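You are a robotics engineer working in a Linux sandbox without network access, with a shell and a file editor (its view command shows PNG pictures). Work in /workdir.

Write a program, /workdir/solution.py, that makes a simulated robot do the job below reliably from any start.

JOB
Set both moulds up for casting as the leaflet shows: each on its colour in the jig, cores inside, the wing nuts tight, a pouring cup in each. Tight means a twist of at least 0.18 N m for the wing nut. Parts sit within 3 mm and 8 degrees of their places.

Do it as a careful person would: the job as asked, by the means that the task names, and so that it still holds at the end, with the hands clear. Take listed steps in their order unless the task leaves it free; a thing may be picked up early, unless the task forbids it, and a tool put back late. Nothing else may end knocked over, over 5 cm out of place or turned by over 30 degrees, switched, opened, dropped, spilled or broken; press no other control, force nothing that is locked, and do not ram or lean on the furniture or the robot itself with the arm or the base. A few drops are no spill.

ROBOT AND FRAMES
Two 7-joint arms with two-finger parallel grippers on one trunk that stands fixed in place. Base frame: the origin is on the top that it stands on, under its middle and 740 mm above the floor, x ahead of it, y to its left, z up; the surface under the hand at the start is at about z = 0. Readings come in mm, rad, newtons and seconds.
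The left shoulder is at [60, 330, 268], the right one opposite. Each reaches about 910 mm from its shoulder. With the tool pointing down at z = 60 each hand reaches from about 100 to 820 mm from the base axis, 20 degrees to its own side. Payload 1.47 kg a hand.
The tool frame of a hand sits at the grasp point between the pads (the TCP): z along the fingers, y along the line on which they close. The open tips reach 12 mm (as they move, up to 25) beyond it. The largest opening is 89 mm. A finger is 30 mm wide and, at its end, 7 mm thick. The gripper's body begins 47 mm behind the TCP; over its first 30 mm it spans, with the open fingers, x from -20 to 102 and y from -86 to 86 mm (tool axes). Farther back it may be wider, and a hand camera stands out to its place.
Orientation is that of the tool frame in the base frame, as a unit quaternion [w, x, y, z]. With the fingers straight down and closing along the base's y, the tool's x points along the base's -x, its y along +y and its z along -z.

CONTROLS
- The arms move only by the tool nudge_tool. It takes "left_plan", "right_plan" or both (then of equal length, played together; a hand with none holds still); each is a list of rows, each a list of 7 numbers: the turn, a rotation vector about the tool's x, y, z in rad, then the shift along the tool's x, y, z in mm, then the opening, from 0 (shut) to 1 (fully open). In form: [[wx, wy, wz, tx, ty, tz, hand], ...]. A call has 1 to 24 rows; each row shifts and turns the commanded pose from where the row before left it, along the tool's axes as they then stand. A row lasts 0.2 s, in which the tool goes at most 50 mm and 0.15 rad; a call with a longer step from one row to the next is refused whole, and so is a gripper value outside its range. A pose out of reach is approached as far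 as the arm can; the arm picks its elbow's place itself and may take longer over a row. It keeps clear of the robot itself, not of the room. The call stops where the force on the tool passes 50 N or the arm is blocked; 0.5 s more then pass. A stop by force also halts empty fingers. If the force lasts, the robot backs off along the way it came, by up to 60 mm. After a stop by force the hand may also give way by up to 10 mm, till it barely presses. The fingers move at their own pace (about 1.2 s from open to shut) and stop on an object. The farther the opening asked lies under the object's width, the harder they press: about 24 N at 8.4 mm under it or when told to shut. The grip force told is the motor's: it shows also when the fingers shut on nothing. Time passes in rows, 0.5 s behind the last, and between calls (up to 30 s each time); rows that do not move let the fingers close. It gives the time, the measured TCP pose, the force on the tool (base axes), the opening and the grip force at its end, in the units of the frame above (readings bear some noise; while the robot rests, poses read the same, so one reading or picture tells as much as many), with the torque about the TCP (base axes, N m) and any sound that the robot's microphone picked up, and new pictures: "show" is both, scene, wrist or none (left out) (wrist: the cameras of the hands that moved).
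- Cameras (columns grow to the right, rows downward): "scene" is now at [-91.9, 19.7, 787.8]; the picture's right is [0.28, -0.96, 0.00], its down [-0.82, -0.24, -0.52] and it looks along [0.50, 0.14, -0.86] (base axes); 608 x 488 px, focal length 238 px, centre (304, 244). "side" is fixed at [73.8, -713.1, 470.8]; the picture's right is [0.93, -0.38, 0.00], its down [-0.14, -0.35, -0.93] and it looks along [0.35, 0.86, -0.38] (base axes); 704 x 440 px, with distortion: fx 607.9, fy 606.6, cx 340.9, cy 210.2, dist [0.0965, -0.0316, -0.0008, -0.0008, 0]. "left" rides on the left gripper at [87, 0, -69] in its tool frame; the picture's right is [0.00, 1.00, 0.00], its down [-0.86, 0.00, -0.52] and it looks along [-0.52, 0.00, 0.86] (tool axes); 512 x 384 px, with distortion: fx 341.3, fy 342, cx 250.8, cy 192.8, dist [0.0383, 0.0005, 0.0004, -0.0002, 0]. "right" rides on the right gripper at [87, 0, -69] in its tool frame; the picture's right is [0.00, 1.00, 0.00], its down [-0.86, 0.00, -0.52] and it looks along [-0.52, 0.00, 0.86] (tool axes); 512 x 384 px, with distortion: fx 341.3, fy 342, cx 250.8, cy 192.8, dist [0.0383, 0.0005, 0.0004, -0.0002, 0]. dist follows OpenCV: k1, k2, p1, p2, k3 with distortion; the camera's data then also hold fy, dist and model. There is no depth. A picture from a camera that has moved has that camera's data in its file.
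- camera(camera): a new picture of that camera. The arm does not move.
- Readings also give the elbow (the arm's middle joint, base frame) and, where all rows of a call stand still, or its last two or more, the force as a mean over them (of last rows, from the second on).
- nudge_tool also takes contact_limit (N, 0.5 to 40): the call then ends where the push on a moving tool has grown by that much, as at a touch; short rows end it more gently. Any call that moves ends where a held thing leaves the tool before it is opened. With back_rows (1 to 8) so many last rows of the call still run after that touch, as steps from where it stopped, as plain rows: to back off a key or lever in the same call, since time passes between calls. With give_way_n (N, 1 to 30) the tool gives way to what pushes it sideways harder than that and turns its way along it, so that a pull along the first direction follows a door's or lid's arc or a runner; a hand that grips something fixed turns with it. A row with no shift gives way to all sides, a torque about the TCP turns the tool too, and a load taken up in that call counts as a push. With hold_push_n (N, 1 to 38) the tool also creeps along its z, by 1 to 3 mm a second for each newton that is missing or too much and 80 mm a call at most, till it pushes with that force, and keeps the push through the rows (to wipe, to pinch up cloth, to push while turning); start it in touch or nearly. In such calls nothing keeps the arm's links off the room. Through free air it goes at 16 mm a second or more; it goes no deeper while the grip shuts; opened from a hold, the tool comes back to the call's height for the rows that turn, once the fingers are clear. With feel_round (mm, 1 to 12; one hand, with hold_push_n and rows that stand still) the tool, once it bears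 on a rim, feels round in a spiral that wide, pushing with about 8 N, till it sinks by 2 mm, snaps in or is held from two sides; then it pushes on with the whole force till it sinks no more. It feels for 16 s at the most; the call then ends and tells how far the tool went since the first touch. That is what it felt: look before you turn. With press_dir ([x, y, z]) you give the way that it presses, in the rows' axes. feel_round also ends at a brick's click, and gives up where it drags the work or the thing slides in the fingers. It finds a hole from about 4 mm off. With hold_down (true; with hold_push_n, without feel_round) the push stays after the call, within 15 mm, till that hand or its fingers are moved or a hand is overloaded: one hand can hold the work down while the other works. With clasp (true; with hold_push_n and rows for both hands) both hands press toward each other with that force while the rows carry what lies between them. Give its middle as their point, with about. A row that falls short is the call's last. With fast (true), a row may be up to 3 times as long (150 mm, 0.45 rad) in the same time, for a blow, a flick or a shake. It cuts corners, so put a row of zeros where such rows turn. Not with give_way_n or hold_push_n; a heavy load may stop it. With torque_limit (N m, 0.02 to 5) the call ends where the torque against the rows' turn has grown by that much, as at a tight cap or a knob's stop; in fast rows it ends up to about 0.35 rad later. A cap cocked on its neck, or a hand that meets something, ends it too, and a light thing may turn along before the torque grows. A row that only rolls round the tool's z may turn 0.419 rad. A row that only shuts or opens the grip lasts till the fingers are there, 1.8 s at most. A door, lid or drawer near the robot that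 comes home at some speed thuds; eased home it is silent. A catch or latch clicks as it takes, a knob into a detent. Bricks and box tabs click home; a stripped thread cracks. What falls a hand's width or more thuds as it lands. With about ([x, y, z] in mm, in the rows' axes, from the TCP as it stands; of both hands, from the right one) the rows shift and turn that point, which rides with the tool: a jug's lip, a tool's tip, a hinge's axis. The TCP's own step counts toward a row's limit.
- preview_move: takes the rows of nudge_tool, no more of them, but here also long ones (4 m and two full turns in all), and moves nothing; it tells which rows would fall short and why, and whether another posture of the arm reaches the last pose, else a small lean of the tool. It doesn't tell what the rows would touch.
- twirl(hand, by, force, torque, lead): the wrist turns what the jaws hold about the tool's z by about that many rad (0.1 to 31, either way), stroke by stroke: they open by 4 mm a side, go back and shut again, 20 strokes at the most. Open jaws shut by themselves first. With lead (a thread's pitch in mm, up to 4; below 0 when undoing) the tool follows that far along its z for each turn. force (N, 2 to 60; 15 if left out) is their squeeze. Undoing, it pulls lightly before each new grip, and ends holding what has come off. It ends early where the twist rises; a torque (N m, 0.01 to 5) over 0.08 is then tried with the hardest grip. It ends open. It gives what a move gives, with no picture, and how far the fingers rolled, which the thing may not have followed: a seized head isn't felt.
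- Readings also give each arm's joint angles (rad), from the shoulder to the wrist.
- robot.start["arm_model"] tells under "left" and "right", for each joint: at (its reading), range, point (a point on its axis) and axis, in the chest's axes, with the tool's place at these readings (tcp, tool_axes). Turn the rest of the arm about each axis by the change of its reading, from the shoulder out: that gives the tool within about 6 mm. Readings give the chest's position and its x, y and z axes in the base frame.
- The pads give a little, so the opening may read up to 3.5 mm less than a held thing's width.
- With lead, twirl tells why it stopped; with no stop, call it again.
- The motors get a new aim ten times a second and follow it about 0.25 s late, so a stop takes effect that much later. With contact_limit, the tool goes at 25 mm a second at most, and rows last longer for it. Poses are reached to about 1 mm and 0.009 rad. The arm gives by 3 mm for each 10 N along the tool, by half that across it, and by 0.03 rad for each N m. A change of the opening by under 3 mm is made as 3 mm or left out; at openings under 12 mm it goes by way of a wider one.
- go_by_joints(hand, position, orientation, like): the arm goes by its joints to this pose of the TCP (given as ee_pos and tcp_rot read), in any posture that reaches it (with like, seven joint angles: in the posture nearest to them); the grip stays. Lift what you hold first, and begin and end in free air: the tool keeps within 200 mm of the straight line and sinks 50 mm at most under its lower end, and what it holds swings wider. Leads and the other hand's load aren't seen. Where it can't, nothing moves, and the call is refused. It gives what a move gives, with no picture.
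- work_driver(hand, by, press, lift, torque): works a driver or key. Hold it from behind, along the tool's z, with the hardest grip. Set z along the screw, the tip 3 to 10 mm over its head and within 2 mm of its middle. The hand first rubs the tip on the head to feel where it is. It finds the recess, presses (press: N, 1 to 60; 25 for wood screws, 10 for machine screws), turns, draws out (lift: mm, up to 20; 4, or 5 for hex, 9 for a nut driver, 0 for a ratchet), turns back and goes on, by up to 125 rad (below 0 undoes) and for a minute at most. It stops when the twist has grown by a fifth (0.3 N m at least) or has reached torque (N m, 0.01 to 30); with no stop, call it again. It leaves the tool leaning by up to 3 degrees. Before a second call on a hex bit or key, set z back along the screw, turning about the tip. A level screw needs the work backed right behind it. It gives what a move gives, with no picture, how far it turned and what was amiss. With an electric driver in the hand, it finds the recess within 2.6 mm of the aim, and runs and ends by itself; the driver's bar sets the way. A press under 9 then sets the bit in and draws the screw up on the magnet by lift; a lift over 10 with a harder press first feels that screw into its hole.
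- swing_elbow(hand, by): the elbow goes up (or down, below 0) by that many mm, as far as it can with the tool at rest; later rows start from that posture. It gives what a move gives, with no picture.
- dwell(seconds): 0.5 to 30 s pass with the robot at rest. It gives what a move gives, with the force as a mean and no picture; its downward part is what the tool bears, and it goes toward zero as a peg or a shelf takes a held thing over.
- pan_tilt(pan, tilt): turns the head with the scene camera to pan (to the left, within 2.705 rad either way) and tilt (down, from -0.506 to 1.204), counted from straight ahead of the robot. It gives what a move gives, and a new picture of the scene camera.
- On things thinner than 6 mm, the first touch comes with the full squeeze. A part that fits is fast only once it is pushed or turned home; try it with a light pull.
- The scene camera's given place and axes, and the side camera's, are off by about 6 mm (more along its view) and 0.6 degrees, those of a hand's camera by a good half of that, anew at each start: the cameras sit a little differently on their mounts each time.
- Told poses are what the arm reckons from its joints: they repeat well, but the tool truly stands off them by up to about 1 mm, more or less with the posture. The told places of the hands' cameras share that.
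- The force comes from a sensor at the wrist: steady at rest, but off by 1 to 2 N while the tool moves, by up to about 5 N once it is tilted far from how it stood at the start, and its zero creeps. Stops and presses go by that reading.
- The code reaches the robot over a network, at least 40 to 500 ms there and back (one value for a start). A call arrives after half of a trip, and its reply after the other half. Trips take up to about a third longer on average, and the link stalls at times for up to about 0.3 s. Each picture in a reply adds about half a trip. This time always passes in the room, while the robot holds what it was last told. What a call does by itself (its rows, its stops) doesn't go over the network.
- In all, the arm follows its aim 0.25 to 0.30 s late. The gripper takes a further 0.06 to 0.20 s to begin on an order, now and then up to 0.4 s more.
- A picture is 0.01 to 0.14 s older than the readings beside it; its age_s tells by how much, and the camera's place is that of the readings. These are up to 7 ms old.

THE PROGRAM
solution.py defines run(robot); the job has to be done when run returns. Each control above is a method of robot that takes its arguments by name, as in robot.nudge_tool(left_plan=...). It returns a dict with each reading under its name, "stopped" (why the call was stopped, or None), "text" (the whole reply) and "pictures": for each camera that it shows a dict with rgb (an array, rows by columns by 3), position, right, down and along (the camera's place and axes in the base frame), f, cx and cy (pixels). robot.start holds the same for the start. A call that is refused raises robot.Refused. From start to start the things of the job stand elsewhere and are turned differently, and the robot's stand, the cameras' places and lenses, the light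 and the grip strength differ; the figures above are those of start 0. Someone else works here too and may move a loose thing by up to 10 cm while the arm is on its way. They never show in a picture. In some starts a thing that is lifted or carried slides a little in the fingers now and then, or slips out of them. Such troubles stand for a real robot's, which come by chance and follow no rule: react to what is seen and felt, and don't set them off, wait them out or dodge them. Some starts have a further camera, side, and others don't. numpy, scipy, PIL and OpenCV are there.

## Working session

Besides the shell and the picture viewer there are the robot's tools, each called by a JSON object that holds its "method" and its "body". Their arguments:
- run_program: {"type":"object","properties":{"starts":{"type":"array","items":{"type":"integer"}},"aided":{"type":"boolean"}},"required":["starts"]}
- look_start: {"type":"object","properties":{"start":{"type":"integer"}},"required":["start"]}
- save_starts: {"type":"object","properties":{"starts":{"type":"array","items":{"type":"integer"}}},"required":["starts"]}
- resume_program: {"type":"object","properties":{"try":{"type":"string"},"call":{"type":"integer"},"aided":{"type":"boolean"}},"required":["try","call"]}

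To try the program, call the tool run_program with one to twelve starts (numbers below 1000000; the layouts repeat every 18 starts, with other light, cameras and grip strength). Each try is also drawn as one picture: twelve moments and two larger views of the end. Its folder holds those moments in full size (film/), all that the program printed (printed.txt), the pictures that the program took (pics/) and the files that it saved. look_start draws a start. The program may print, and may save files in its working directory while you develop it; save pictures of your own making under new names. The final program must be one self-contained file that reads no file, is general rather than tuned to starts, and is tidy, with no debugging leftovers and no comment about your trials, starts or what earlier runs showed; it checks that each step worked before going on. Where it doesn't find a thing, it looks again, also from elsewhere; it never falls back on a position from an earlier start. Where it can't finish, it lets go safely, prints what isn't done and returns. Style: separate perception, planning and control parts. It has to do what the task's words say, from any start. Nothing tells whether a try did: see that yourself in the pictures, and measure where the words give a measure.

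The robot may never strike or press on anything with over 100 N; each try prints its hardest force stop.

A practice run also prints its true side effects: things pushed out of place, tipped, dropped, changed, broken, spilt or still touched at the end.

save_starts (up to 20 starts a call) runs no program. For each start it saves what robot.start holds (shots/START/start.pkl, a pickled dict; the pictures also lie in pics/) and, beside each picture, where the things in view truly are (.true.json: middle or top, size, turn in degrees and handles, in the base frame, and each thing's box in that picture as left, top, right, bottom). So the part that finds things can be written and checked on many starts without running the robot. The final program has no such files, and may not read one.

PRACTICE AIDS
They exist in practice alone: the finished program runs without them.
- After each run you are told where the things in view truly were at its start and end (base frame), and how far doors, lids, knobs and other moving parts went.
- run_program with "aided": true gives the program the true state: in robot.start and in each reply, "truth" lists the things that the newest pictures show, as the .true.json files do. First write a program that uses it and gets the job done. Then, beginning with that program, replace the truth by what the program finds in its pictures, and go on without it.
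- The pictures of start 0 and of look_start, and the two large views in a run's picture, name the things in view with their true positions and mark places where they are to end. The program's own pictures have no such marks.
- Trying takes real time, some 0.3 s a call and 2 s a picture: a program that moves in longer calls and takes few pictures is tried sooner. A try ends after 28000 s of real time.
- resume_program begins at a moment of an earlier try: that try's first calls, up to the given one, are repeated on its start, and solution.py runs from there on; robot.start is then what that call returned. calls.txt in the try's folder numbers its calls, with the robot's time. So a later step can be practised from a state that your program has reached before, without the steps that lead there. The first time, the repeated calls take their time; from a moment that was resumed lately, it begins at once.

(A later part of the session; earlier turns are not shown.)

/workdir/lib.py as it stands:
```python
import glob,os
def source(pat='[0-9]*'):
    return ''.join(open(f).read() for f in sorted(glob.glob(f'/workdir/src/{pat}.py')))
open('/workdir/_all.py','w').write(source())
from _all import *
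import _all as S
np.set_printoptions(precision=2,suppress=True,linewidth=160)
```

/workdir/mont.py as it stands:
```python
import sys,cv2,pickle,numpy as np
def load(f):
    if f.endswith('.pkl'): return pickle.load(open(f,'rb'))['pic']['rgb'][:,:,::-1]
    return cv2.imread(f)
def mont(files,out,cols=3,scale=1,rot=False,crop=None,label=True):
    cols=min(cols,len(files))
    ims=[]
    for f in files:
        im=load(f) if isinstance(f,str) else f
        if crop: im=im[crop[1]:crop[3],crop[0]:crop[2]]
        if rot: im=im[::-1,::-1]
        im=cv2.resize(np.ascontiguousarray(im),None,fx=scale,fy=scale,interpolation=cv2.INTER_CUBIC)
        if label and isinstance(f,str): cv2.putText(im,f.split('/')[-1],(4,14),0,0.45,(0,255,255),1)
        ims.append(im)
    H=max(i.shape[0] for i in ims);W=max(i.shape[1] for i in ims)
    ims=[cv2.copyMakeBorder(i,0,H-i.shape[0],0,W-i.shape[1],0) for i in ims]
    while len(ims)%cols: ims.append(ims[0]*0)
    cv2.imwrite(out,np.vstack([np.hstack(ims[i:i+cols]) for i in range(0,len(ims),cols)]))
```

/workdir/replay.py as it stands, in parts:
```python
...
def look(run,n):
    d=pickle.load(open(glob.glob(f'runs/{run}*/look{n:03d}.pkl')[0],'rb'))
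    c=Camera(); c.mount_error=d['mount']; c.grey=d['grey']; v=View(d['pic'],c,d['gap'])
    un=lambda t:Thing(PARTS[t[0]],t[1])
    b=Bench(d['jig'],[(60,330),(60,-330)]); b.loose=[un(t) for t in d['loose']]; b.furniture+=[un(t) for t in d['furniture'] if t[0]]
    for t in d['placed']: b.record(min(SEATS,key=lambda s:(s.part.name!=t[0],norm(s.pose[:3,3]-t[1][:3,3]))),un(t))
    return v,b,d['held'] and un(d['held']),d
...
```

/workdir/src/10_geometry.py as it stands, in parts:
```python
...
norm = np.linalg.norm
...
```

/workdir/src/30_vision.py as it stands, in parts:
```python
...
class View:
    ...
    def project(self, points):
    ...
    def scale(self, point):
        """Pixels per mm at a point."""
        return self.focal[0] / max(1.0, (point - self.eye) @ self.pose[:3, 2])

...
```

{"method": "run_program", "body": {"starts": [1,2,11,12]}}

```text
start 1: the program ran to its end; ended at 6447 s after 3063 calls; force stops 0; side effects: none; picture: runs/023_start1/film.png
truly, at the start (base frame, mm): lower green mould half middle [154.0, 183.0, 22.0], turned -1.0 degrees; upper green mould half middle [216.0, 307.0, 19.0], turned 86.0 degrees; small brass core middle [347.0, 253.0, 19.0], turned -172.0 degrees; small brass core middle [472.0, 38.0, 7.0], turned 93.0 degrees; lower pink mould half middle [235.0, -205.0, 22.0], turned -90.0 degrees; upper pink mould half middle [227.0, -287.0, 19.0], turned 61.0 degrees; large brass core middle [420.0, -361.0, 19.0], turned -147.0 degrees; clamp bar middle [395.0, -30.0, 14.0], turned -90.0 degrees; pouring cup middle [278.0, 391.0, 12.0], turned 167.0 degrees; pouring cup middle [329.0, -265.0, 30.0], turned -36.0 degrees; wing nut middle [144.0, 266.0, 20.0], turned 68.0 degrees; wing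 nut middle [203.0, -448.0, 7.0], turned -35.0 degrees; casting leaflet middle [580.0, -30.0, 133.0], turned -90.0 degrees; casting jig middle [270.0, -30.0, 44.0], turned -90.0 degrees; black project board middle [295.0, -30.0, 11.0], turned -90.0 degrees
truly, at the end (base frame, mm): lower green mould half middle [270.0, 6.0, 36.0], turned -90.0 degrees; upper green mould half middle [216.0, 307.0, 19.0], turned 86.0 degrees; small brass core middle [290.0, 6.0, 45.0], turned 57.0 degrees; small brass core middle [472.0, 38.0, 7.0], turned 93.0 degrees; lower pink mould half middle [270.0, -66.0, 36.0], turned -90.0 degrees; upper pink mould half middle [227.0, -287.0, 19.0], turned 61.0 degrees; large brass core middle [420.0, -361.0, 19.0], turned -147.0 degrees; clamp bar middle [395.0, -30.0, 14.0], turned -90.0 degrees; pouring cup middle [278.0, 391.0, 12.0], turned 167.0 degrees; pouring cup middle [329.0, -265.0, 30.0], turned -36.0 degrees; wing nut middle [144.0, 266.0, 20.0], turned 68.0 degrees; wing nut middle [203.0, -448.0, 7.0], turned -35.0 degrees; blue t-shirt middle [447.0, 523.0, 44.0], its own corners (two of the hem, then the upper outer ends) [[439.0, 617.0, 3.0], [466.0, 513.0, 2.0], [319.0, 604.0, 12.0], [507.0, 592.0, 1.0]], the middle of its top edge [416.0, 413.0, 5.0], 12% lying open
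Setback: neither hand has a way to take the small brass core.
Setback: neither hand has a way to take the small brass core.
Setback: neither hand has a way to take the small brass core.
Setback: neither hand has a way to take the small brass core.
Setback: neither hand has a way to take the small brass core.
Setback: neither hand has a way to take the small brass core.
Setback: neither hand has a way to take the small brass core.
Setback: neither hand has a way to take the small brass core.
Setback: neither hand has a way to take the small brass core.
Setback: neither hand has a way to take the small brass core.
Setback: neither hand has a way to take the small brass core.
Setback: neither hand has a way to take the small brass core.
Setback: neither hand has a way to take the small brass core.
Setback: neither hand has a way to take the small brass core.
Setback: neither hand has a way to take the small brass core.
Setback: neither hand has a way to take the small brass core.
Setback: neither hand has a way to take the small brass core.
Setback: neither hand has a way to take the small brass core.
Setback: neither hand has a way to take the small brass core.
Setback: neither hand has a way to take the small brass core.
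Setback: neither hand has a way to take the small brass core.
Setback: neither hand has a way to take the small brass core.
Setback: neither hand has a way to take the small brass core.
Setback: neither hand has a way to take the small brass core.
Setback: neither hand has a way to take the small brass core.
Setback: neither hand has a way to take the small brass core.
Setback: neither hand has a way to take the small brass core.
Setback: neither hand has a way to take the small brass core.
Setback: neither hand has a way to take the small brass core.
Stopped: one step keeps going wrong.
Not done: the small brass core isn't in its place.
Not done: the large brass core isn't in its place.
Not done: the upper green mould half isn't in its place.
Not done: the upper pink mould half isn't in its place.
Not done: the clamp bar isn't in its place.
Not done: the wing nut isn't in its place.
Not done: the wing nut isn't in its place.
Not done: the pouring cup isn't in its place.
Not done: the pouring cup isn't in its place.

start 2: the program ran to its end; ended at 917 s after 525 calls; force stops 0; side effects: none; picture: runs/023_start2/film.png
truly, at the start (base frame, mm): lower green mould half middle [213.0, 327.0, 22.0], turned -45.0 degrees; upper green mould half middle [270.0, 460.0, 19.0], turned 13.0 degrees; small brass core middle [496.0, 112.0, 19.0], turned -36.0 degrees; small brass core middle [395.0, 224.0, 19.0], turned -96.0 degrees; lower pink mould half middle [285.0, -55.0, 22.0], turned -90.0 degrees; upper pink mould half middle [285.0, -145.0, 19.0], turned -90.0 degrees; large brass core middle [288.0, -299.0, 12.0], turned -2.0 degrees; clamp bar middle [445.0, 120.0, 14.0], turned -90.0 degrees; pouring cup middle [412.0, 475.0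, 30.0], turned 126.0 degrees; pouring cup middle [493.0, -216.0, 30.0], turned 150.0 degrees; wing nut middle [319.0, -206.0, 20.0], turned -52.0 degrees; casting leaflet middle [626.0, 119.0, 133.0], turned -88.0 degrees; casting jig middle [320.0, 120.0, 44.0], turned -90.0 degrees; black project board middle [345.0, 120.0, 11.0], turned -90.0 degrees
truly, at the end (base frame, mm): lower green mould half middle [321.0, 154.0, 36.0], turned -90.0 degrees; upper green mould half middle [320.0, 154.0, 53.0], turned -90.0 degrees; small brass core middle [302.0, 154.0, 45.0], turned -29.0 degrees; small brass core middle [340.0, 154.0, 45.0], turned -137.0 degrees; lower pink mould half middle [320.0, 82.0, 36.0], turned -90.0 degrees; upper pink mould half middle [320.0, 82.0, 53.0], turned -90.0 degrees; large brass core middle [321.0, 83.0, 45.0], turned -41.0 degrees; clamp bar middle [321.0, 118.0, 68.0], turned -90.0 degrees; pouring cup middle [320.0, 155.0, 78.0], turned 80.0 degrees; pouring cup middle [320.0, 83.0, 78.0], turned -147.0 degrees; wing nut middle [320.0, 28.0, 84.0], turned -100.0 degrees; wing nut middle [320.0, 208.0, 84.0], turned 100.0 degrees; blue t-shirt middle [497.0, 673.0, 44.0], its own corners (two of the hem, then the upper outer ends) [[489.0, 767.0, 3.0], [515.0, 663.0, 2.0], [368.0, 754.0, 12.0], [557.0, 742.0, 1.0]], the middle of its top edge [465.0, 563.0, 5.0], 12% lying open
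Setback: the lower green mould half slipped out of the fingers.

start 11: the program ran to its end; ended at 5995 s after 2904 calls; force stops 0; side effects: none; picture: runs/023_start11/film.png
truly, at the start (base frame, mm): lower green mould half middle [285.0, 95.0, 22.0], turned -90.0 degrees; upper green mould half middle [213.0, 241.0, 19.0], turned 162.0 degrees; small brass core middle [449.0, 84.0, 19.0], turned -146.0 degrees; small brass core middle [496.0, 214.0, 19.0], turned -147.0 degrees; lower pink mould half middle [285.0, -255.0, 22.0], turned -90.0 degrees; upper pink mould half middle [274.0, -405.0, 19.0], turned 70.0 degrees; large brass core middle [522.0, -282.0, 12.0], turned -89.0 degrees; clamp bar middle [445.0, -80.0, 14.0], turned -90.0 degrees; pouring cup middle [355.0, 341.0, 12.0], turned 118.0 degrees; pouring cup middle [392.0, -243.0, 30.0], turned -44.0 degrees; wing nut middle [285.0, 265.0, 20.0], turned -90.0 degrees; wing nut middle [460.0, -378.0, 20.0], turned 159.0 degrees; casting leaflet middle [630.0, -80.0, 133.0], turned -90.0 degrees; casting jig middle [320.0, -80.0, 44.0], turned -90.0 degrees; black project board middle [345.0, -80.0, 11.0], turned -90.0 degrees; blue t-shirt middle [497.0, 473.0, 44.0], its own corners (two of the hem, then the upper outer ends) [[489.0, 567.0, 3.0], [516.0, 463.0, 2.0], [369.0, 554.0, 12.0], [557.0, 542.0, 1.0]], the middle of its top edge [466.0, 363.0, 5.0], 12% lying open
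truly, at the end (base frame, mm): lower green mould half middle [320.0, -44.0, 36.0], turned -90.0 degrees; upper green mould half middle [213.0, 241.0, 19.0], turned 162.0 degrees; small brass core middle [338.0, -45.0, 45.0], turned 158.0 degrees; small brass core middle [301.0, -44.0, 45.0], turned -175.0 degrees; lower pink mould half middle [320.0, -116.0, 36.0], turned -90.0 degrees; upper pink mould half middle [274.0, -405.0, 19.0], turned 70.0 degrees; large brass core middle [522.0, -282.0, 12.0], turned -89.0 degrees; clamp bar middle [445.0, -80.0, 14.0], turned -90.0 degrees; pouring cup middle [355.0, 341.0, 12.0], turned 118.0 degrees; pouring cup middle [392.0, -243.0, 30.0], turned -44.0 degrees; wing nut middle [285.0, 265.0, 20.0], turned -90.0 degrees; wing nut middle [460.0, -378.0, 20.0], turned 159.0 degrees; blue t-shirt middle [497.0, 473.0, 44.0], its own corners (two of the hem, then the upper outer ends) [[489.0, 567.0, 3.0], [516.0, 463.0, 2.0], [369.0, 554.0, 12.0], [557.0, 542.0, 1.0]], the middle of its top edge [466.0, 363.0, 5.0], 12% lying open
Setback: the large brass core isn't where it was.
Setback: neither hand has a way to take the large brass core.
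Setback: neither hand has a way to take the large brass core.
Setback: neither hand has a way to take the large brass core.
Setback: neither hand has a way to take the large brass core.
Setback: neither hand has a way to take the large brass core.
Setback: neither hand has a way to take the large brass core.
Setback: neither hand has a way to take the large brass core.
Setback: neither hand has a way to take the large brass core.
Setback: neither hand has a way to take the large brass core.
Setback: neither hand has a way to take the large brass core.
Setback: neither hand has a way to take the large brass core.
Setback: neither hand has a way to take the large brass core.
Setback: neither hand has a way to take the large brass core.
Setback: neither hand has a way to take the large brass core.
Setback: neither hand has a way to take the large brass core.
Setback: neither hand has a way to take the large brass core.
Setback: neither hand has a way to take the large brass core.
Setback: neither hand has a way to take the large brass core.
Setback: neither hand has a way to take the large brass core.
Setback: neither hand has a way to take the large brass core.
Setback: neither hand has a way to take the large brass core.
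Setback: neither hand has a way to take the large brass core.
Setback: neither hand has a way to take the large brass core.
Setback: neither hand has a way to take the large brass core.
Setback: neither hand has a way to take the large brass core.
Setback: neither hand has a way to take the large brass core.
Setback: neither hand has a way to take the large brass core.
Stopped: one step keeps going wrong.
Not done: the large brass core isn't in its place.
Not done: the upper green mould half isn't in its place.
Not done: the upper pink mould half isn't in its place.
Not done: the clamp bar isn't in its place.
Not done: the wing nut isn't in its place.
Not done: the wing nut isn't in its place.
Not done: the pouring cup isn't in its place.
Not done: the pouring cup isn't in its place.

start 12: the program ran to its end; ended at 3401 s after 1787 calls; force stops 0; side effects: none; picture: runs/023_start12/film.png
truly, at the start (base frame, mm): lower green mould half middle [183.0, 465.0, 21.0], turned 90.0 degrees; upper green mould half middle [285.0, 485.0, 19.0], turned -90.0 degrees; small brass core middle [500.0, 308.0, 19.0], turned 8.0 degrees; small brass core middle [489.0, 414.0, 19.0], turned -8.0 degrees; lower pink mould half middle [245.0, 9.0, 22.0], turned -93.0 degrees; upper pink mould half middle [266.0, -80.0, 19.0], turned 69.0 degrees; large brass core middle [326.0, -165.0, 19.0], turned -13.0 degrees; clamp bar middle [445.0, 220.0, 14.0], turned -90.0 degrees; pouring cup middle [464.0, 554.0, 30.0], turned 156.0 degrees; pouring cup middle [447.0, -107.0, 30.0], turned -49.0 degrees; wing nut middle [199.0, 547.0, 20.0], turned -71.0 degrees; wing nut middle [386.0, 56.0, 20.0], turned 104.0 degrees; casting leaflet middle [627.0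, 230.0, 133.0], turned -89.0 degrees; casting jig middle [320.0, 220.0, 44.0], turned -90.0 degrees; black project board middle [345.0, 220.0, 11.0], turned -90.0 degrees; blue t-shirt middle [497.0, 773.0, 44.0], its own corners (two of the hem, then the upper outer ends) [[489.0, 867.0, 3.0], [515.0, 763.0, 2.0], [368.0, 854.0, 12.0], [557.0, 842.0, 1.0]], the middle of its top edge [465.0, 663.0, 5.0], 12% lying open
truly, at the end (base frame, mm): lower green mould half middle [320.0, 256.0, 36.0], turned 90.0 degrees; upper green mould half middle [285.0, 485.0, 19.0], turned -90.0 degrees; small brass core middle [500.0, 308.0, 19.0], turned 8.0 degrees; small brass core middle [489.0, 414.0, 19.0], turned -8.0 degrees; lower pink mould half middle [320.0, 184.0, 36.0], turned -90.0 degrees; upper pink mould half middle [266.0, -80.0, 19.0], turned 69.0 degrees; large brass core middle [326.0, -165.0, 19.0], turned -13.0 degrees; clamp bar middle [445.0, 220.0, 14.0], turned -90.0 degrees; pouring cup middle [464.0, 554.0, 30.0], turned 156.0 degrees; pouring cup middle [447.0, -107.0, 30.0], turned -49.0 degrees; wing nut middle [199.0, 547.0, 20.0], turned -71.0 degrees; wing nut middle [386.0, 56.0, 20.0], turned 104.0 degrees; blue t-shirt middle [497.0, 773.0, 44.0], its own corners (two of the hem, then the upper outer ends) [[489.0, 867.0, 3.0], [515.0, 763.0, 2.0], [368.0, 854.0, 12.0], [557.0, 842.0, 1.0]], the middle of its top edge [465.0, 663.0, 5.0], 12% lying open
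Setback: the lower pink mould half isn't where it was.
Setback: the lower pink mould half slipped out of the fingers.
Setback: no lower pink mould half is to be seen.
Setback: no lower pink mould half is to be seen.
Setback: no lower pink mould half is to be seen.
Setback: no lower pink mould half is to be seen.
Setback: no lower pink mould half is to be seen.
Setback: no lower pink mould half is to be seen.
Setback: no lower pink mould half is to be seen.
Setback: no lower pink mould half is to be seen.
Setback: no lower pink mould half is to be seen.
Setback: no lower pink mould half is to be seen.
Setback: no lower pink mould half is to be seen.
Setback: no lower pink mould half is to be seen.
Setback: no lower pink mould half is to be seen.
Setback: no lower pink mould half is to be seen.
Setback: no lower pink mould half is to be seen.
Setback: no lower pink mould half is to be seen.
Setback: the lower pink mould half isn't where it was.
Stopped: one step keeps going wrong.
Not done: the lower pink mould half isn't in its place.
Not done: the small brass core isn't in its place.
Not done: the small brass core isn't in its place.
Not done: the large brass core isn't in its place.
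Not done: the upper green mould half isn't in its place.
Not done: the upper pink mould half isn't in its place.
Not done: the clamp bar isn't in its place.
Not done: the wing nut isn't in its place.
Not done: the wing nut isn't in its place.
Not done: the pouring cup isn't in its place.
Not done: the pouring cup isn't in its place.
```

```bash
cd /workdir; ./lg 023_start12 170 | grep -v 'stroke\|twist\|  jig' | sed -n '3,32p'; echo; ./lg 023_start1/ 170 2>/dev/null | head -0; grep -v '^  look' runs/023_start1/log.txt | grep -v '  jig' | cut -c1-160 | sed -n '22,40p'; echo;  grep -v '^  look' runs/023_start11/log.txt | grep -A14 -m1 'SEAT large' | cut -c1-160
```

```text
calibrated right [319.88 219.86  23.  ] [-1.39  1.94 -0.48] 0.08
  found [('clamp bar', 445, 220, 15, 1, 1603), ('upper gre', 285, 486, 19, 1, 623), ('lower pin', 245, 10, 23, 0, 396), ('cup stand', 404, 525, 15, 1, 289), ('pouring c',
  found [('clamp bar', 445, 220, 14, 0, 1603), ('lower pin', 245, 9, 22, 1, 701), ('upper pin', 266, -80, 19, 1, 681), ('upper gre', 285, 486, 19, 0, 623), ('cup stand', 
stock [('lower pin', 245, 9, 22, 701), ('upper pin', 266, -80, 19, 681), ('lower gre', 182, 468, 21, 211), ('upper gre', 285, 486, 19, 623), ('clamp bar', 445, 220, 14, 1
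@63 t=127 SEAT lower green mould half
  no reach left [177.87 467.37  39.11] 131 [ 0.21  0.01 -0.98] 11 row 11: joint 2, 4 at its end (1 is at the shoulder); short 
  no reach left [177.87 467.37  39.11] 311 [ 0.21  0.01 -0.98] 12 row 12: joint 2, 4 at its end (1 is at the shoulder); short 
  no reach left [173.83 467.36  39.44] 130 [ 0.37  0.01 -0.93] 11 row 10: joint 2, 4 at its end (1 is at the shoulder); short 
  no reach left [181.44 467.35  41.04] 312 [ 0.03  0.01 -1.  ] 12 row 12: the arm would meet the robot's body; short by 15.0 m
  confirm lower green mould half [183.02 465.66  21.35] moved [ 1.37 -1.92  0.23] lean 12 ratio 0.73 col 0.98 [386, 386]
  confirm lower green mould half [183.09 465.91  21.45] moved [0.07 0.25 0.1 ] lean 12 ratio 0.69 col 0.99 [757, 757]
  no reach left [179.15 465.95  39.4 ] 131 [ 0.21 -0.   -0.98] 4 row 4: joint 2, 4 at its end (1 is at the shoulder); short b
  no reach left [179.15 465.95  39.4 ] 311 [ 0.21 -0.   -0.98] 15 row 15: joint 2, 4 at its end (1 is at the shoulder); short 
  pick left [186.79 465.92  42.68] pitch -20 w 48 open 66 57.0 head 133 195 cost 2.0 0.4 0.2
  gripped 46.4 err [ 0.15 -0.26  0.1 ] [ 0.4 -0.1  0.9]
  held [ 0.08  0.15 -0.52] [-0.02 -0.15  0.01] ratio 0.59 307 [306, 306, 309, 25, -27]
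  insert off [ 0.08 -0.16] height -0.34 [0.5 0.2 3.7] False
  seated [ 0.41 -0.31 -0.52] [ 0.01 -0.05 -0.16] 0.66 0.96
@97 t=205 SEAT lower pink mould half
  confirm lower pink mould half [246.24   9.88  21.51] moved [1.02 0.72 0.01] lean 0 ratio 0.02 col 0.22 [0, 0]
SETBACK the lower pink mould half isn't where it was
@103 t=214 SEAT lower pink mould half
  found [('lower pin', 303, -18, 21, 3, 194)]
  confirm lower pink mould half [303.24 -18.24  21.58] moved [0.02 0.06 0.08] lean 0 ratio 0.76 col 0.99 [424, 424]
  confirm lower pink mould half [303.2  -18.18  21.78] moved [-0.04  0.05  0.2 ] lean 0 ratio 0.76 col 0.99 [945, 945]
  pick left [303.23 -18.19  43.16] pitch 0 w 48 open 66 57.0 head 234 209 cost 0.8 0.8 0.8
  gripped 46.4 err [ 0.05 -0.12 -0.23] [-0.1  0.4  1. ]
  go fell short left [320.6  184.76  68.74] [320.38 185.22  69.29] stopped in row 8 (left hand): the held thing left the tool; the commanded pose is now the measured one 
SETBACK the lower pink mould half slipped out of the fingers
@123 t=254 SEAT lower pink mould half

  seated [ 0.24 -0.24  0.03] [ 0.12 -0.25  0.1 ] 0.76 0.99
@110 t=234 SEAT review
  seated [ 0.04  0.29 -0.07] [-0.04 -0.04  0.17] 0.72 0.92
  seated [ 0.22 -0.16 -0.01] [ 0.1  -0.25  0.09] 0.77 0.99
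@112 t=237 SEAT small brass core
  confirm small brass core [346.42 251.94  18.5 ] moved [ 0.47 -0.02 -0.  ] lean 0 ratio 0.9 col 0.93 [69, 70, 60, 59]
  confirm small brass core [346.45 251.67  18.52] moved [ 0.02 -0.27  0.02] lean 0 ratio 0.94 col 0.92 [152, 153, 140, 138]
  pick left [342.52 240.33  43.48] pitch 0 w 13.8 open 31.8 22.8 head 269 174 cost 3.5 0.6 0.9
  gripped 14.1 err [ 0.05 -0.23  0.25] [0.2 0.1 0.6]
  held [0.01 0.53 0.09] [ 1.05  0.73 -0.03] ratio 0.79 88 [87, 88, 67, 85, 87]
  insert off [-0.39 -0.1 ] height 5.27 [-0.6  1.1  1.4] True
  held [-0.16  0.15 -0.05] [-0.72 -0.33 -0.03] ratio 0.75 81 [81, 82, 81, 81, 81]
  insert off [0.45 0.15] height -1.35 [0.1 0.2 1.2] False
  seated [ 0.41  0.05 -0.17] [-0.7   0.53  0.05] 0.87 0.84
@146 t=322 SEAT small brass core
SETBACK neither hand has a way to take the small brass core
@147 t=341 SEAT small brass core
  found [('small bra', 472, 37, 7, 89, 17)]
  found [('small bra', 472, 36, 7, 89, 28)]

@174 t=370 SEAT large brass core
  confirm large brass core [ 520.87 -280.95   10.65] moved [-1.18  1.55  1.15] lean 6 ratio 0.36 col 0.88 [9, 18, 18, 20]
SETBACK the large brass core isn't where it was
@185 t=402 SEAT large brass core
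  found [('large bra', 521, -282, 12, 94, 35)]
  found [('large bra', 521, -282, 12, 94, 55)]
SETBACK neither hand has a way to take the large brass core
@193 t=430 SEAT large brass core
  found [('large bra', 521, -282, 12, 94, 14)]
  found [('large bra', 521, -282, 12, 94, 22)]
  found [('large bra', 521, -282, 12, 90, 22)]
  found [('large bra', 521, -282, 12, 90, 22)]
  found [('large bra', 521, -282, 12, 90, 22)]
  found [('large bra', 521, -282, 12, 90, 22)]
  found [('large bra', 521, -282, 12, 90, 22)]
```

```bash
cd /workdir; grep -n -m3 -B1 "found \[('small" runs/023_start1/log.txt | cut -c1-80; grep -n -m2 -B1 "found \[('large\|confirm large" runs/023_start11/log.txt | cut -c1-80; python - <<'EOF'
import pickle,glob,numpy as np
np.set_printoptions(precision=1,suppress=True)
for r,n in (('023_start1',146),('023_start11',193)):
    s=pickle.load(open(f'runs/{r}/state{n}.pkl','rb'))
    print(r,s['anchor'][:3,3],[(p[1][:3,3],np.degrees(np.arctan2(p[1][1,0],p[1][0,0])).round(1)) for p in s['furniture'] if isinstance(p[0],str) and p[0]=='leaflet'],[(p[0],p[1][:3,3],p[1][:3,2].round(2)) for p in s['loose']+s['doubted'] if 'core' in p[0]])
EOF
```

```text
62-  look042
63:  found [('small bra', 472, 37, 7, 89, 17)]
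64-  look043
65:  found [('small bra', 472, 36, 7, 89, 28)]
--
71-  look049
72:  found [('small bra', 472, 36, 7, 90, 28)]
77-  look046
78:  confirm large brass core [ 520.87 -280.95   10.65] moved [-1.18  1.55  1.15
--
82-  look048
83:  found [('large bra', 521, -282, 12, 94, 35)]
023_start1 [268.3 -30.7  23. ] [(array([483.8, -29.4,   0. ]), np.float64(0.2))] [('large brass core', array([ 420.2, -361.5,    9. ]), array([-0., -0.,  1.])), ('small brass core', array([461.8,  35.6,   6.9]), array([1. , 0.1, 0. ]))]
023_start11 [319.5 -80.5  23. ] [(array([533.5, -83.7,  -0. ]), np.float64(-0.1))] [('large brass core', array([ 522.1, -282.5,    0. ]), array([ 0., -0.,  1.])), ('large brass core', array([ 511.8, -282.3,   11.9]), array([ 1.,  0., -0.]))]
```

```bash
cd /workdir; cat > t_z.py <<'EOF'
from replay import *
ims=[]
for run,ns,p in (('023_start1',(41,42,43),(472,37,7)),('023_start11',(46,47,48),(521,-282,12))):
    for n in ns:
        v,b,held,d=look(run,n); c=v.project(np.array(p,float)).astype(int); r=int(55*v.scale(np.array(p,float)))
        im=cv2.copyMakeBorder(v.rgb[...,::-1],200,200,200,200,0)[c[1]+200-r:c[1]+200+r,c[0]+200-r:c[0]+200+r]
        ims.append(cv2.resize(im,(330,330),interpolation=cv2.INTER_CUBIC))
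mont(ims,'m1.png',cols=3)
EOF
rm -f m1.png; python t_z.py
```

```text
(no output)
```

View /workdir/m1.png

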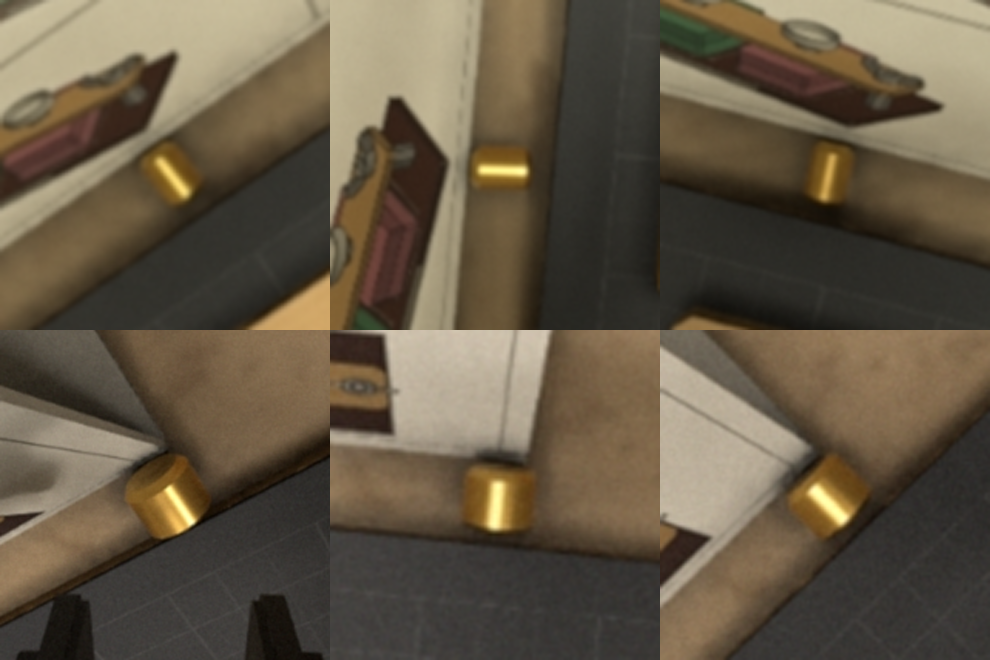

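```bash
cd /workdir; for d in runs/02[23]*; do grep -v '^  look' $d/log.txt | grep -B3 'slipped out' | grep '  pick\|fell short' | cut -c1-112 | sed "s/^/$(basename $d | cut -c5-) /"; done; grep -h '  held' runs/02[23]*/log.txt | python -c "
import sys,re,numpy as np
for l in sys.stdin:
    v=[float(x) for x in re.findall(r'-?\d+\.?\d*',l)[:6]]
    if np.linalg.norm(v[:3])>1.5 or np.linalg.norm(v[3:])>3: print(l[:110].rstrip())
"
```

```text
start4   pick left [231.95 185.9   41.11] pitch 0 w 48 open 66 57.0 head 119 226 cost 0.2 0.3 1.2
start4   go fell short left [319.38  56.11  66.4 ] [249.98 159.53 126.65] stopped in row 6 (left hand): the held thing 
start4   pick right [ 435.55 -237.57   39.49] pitch 0 w 23.8 open 41.8 32.8 head 163 174 cost 1.4 0.0 0.7
start4   go fell short right [320.37 -15.9   81.01] [ 366.81 -106.71  112.88] stopped in row 7 (right hand): the held t
start4   pick right [478.92  82.96  30.88] pitch 0 w 46 open 64 55.0 head 229 216 cost 1.3 1.7 0.4
start4   go fell short right [321.69  19.08 107.78] [407.52  54.09 122.14] stopped in row 5 (right hand): the held thin
start5   pick left [438.47  73.85  33.05] pitch 0 w 46 open 64 55.0 head 124 135 cost 0.6 0.3 0.9
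start5   go fell short left [321.13  70.17 110.44] [380.56  72.19 117.86] stopped in row 5 (left hand): the held thing 
start12   pick left [303.23 -18.19  43.16] pitch 0 w 48 open 66 57.0 head 234 209 cost 0.8 0.8 0.8
start12   go fell short left [320.6  184.76  68.74] [320.38 185.22  69.29] stopped in row 8 (left hand): the held thing 
start2   pick left [219.18 333.24  41.62] pitch -20 w 48 open 66 57.0 head 224 213 cost 2.0 0.3 0.2
start2   go fell short left [328.41 156.35  66.85] [219.22 333.05  72.38] stopped in row 1 (left hand): the held thing 
  held [ 0.06 -0.22  1.68] [ 0.27  0.12 -0.17] ratio 0.64 149 [147, 146, 147, 147, 151]
  held [ 0.91 -0.56 -1.17] [0.72 0.01 0.2 ] ratio 0.58 179 [180, 180, 180, 180, 180]
  held [ 0.72 -0.18  5.91] [-0.06  0.43  0.07] ratio 0.71 -31 [330, 331, 119, 64, 65]
  held [ 1.28  0.1  -1.57] [-0.55  0.19 -0.99] ratio 0.55 167 [169, 169, 169, 168, 169]
  held [ 1.3   0.28 -4.19] [ 0.13  0.01 -0.28] ratio 0.6 94 [183, 183, 183, 183, 184]
```

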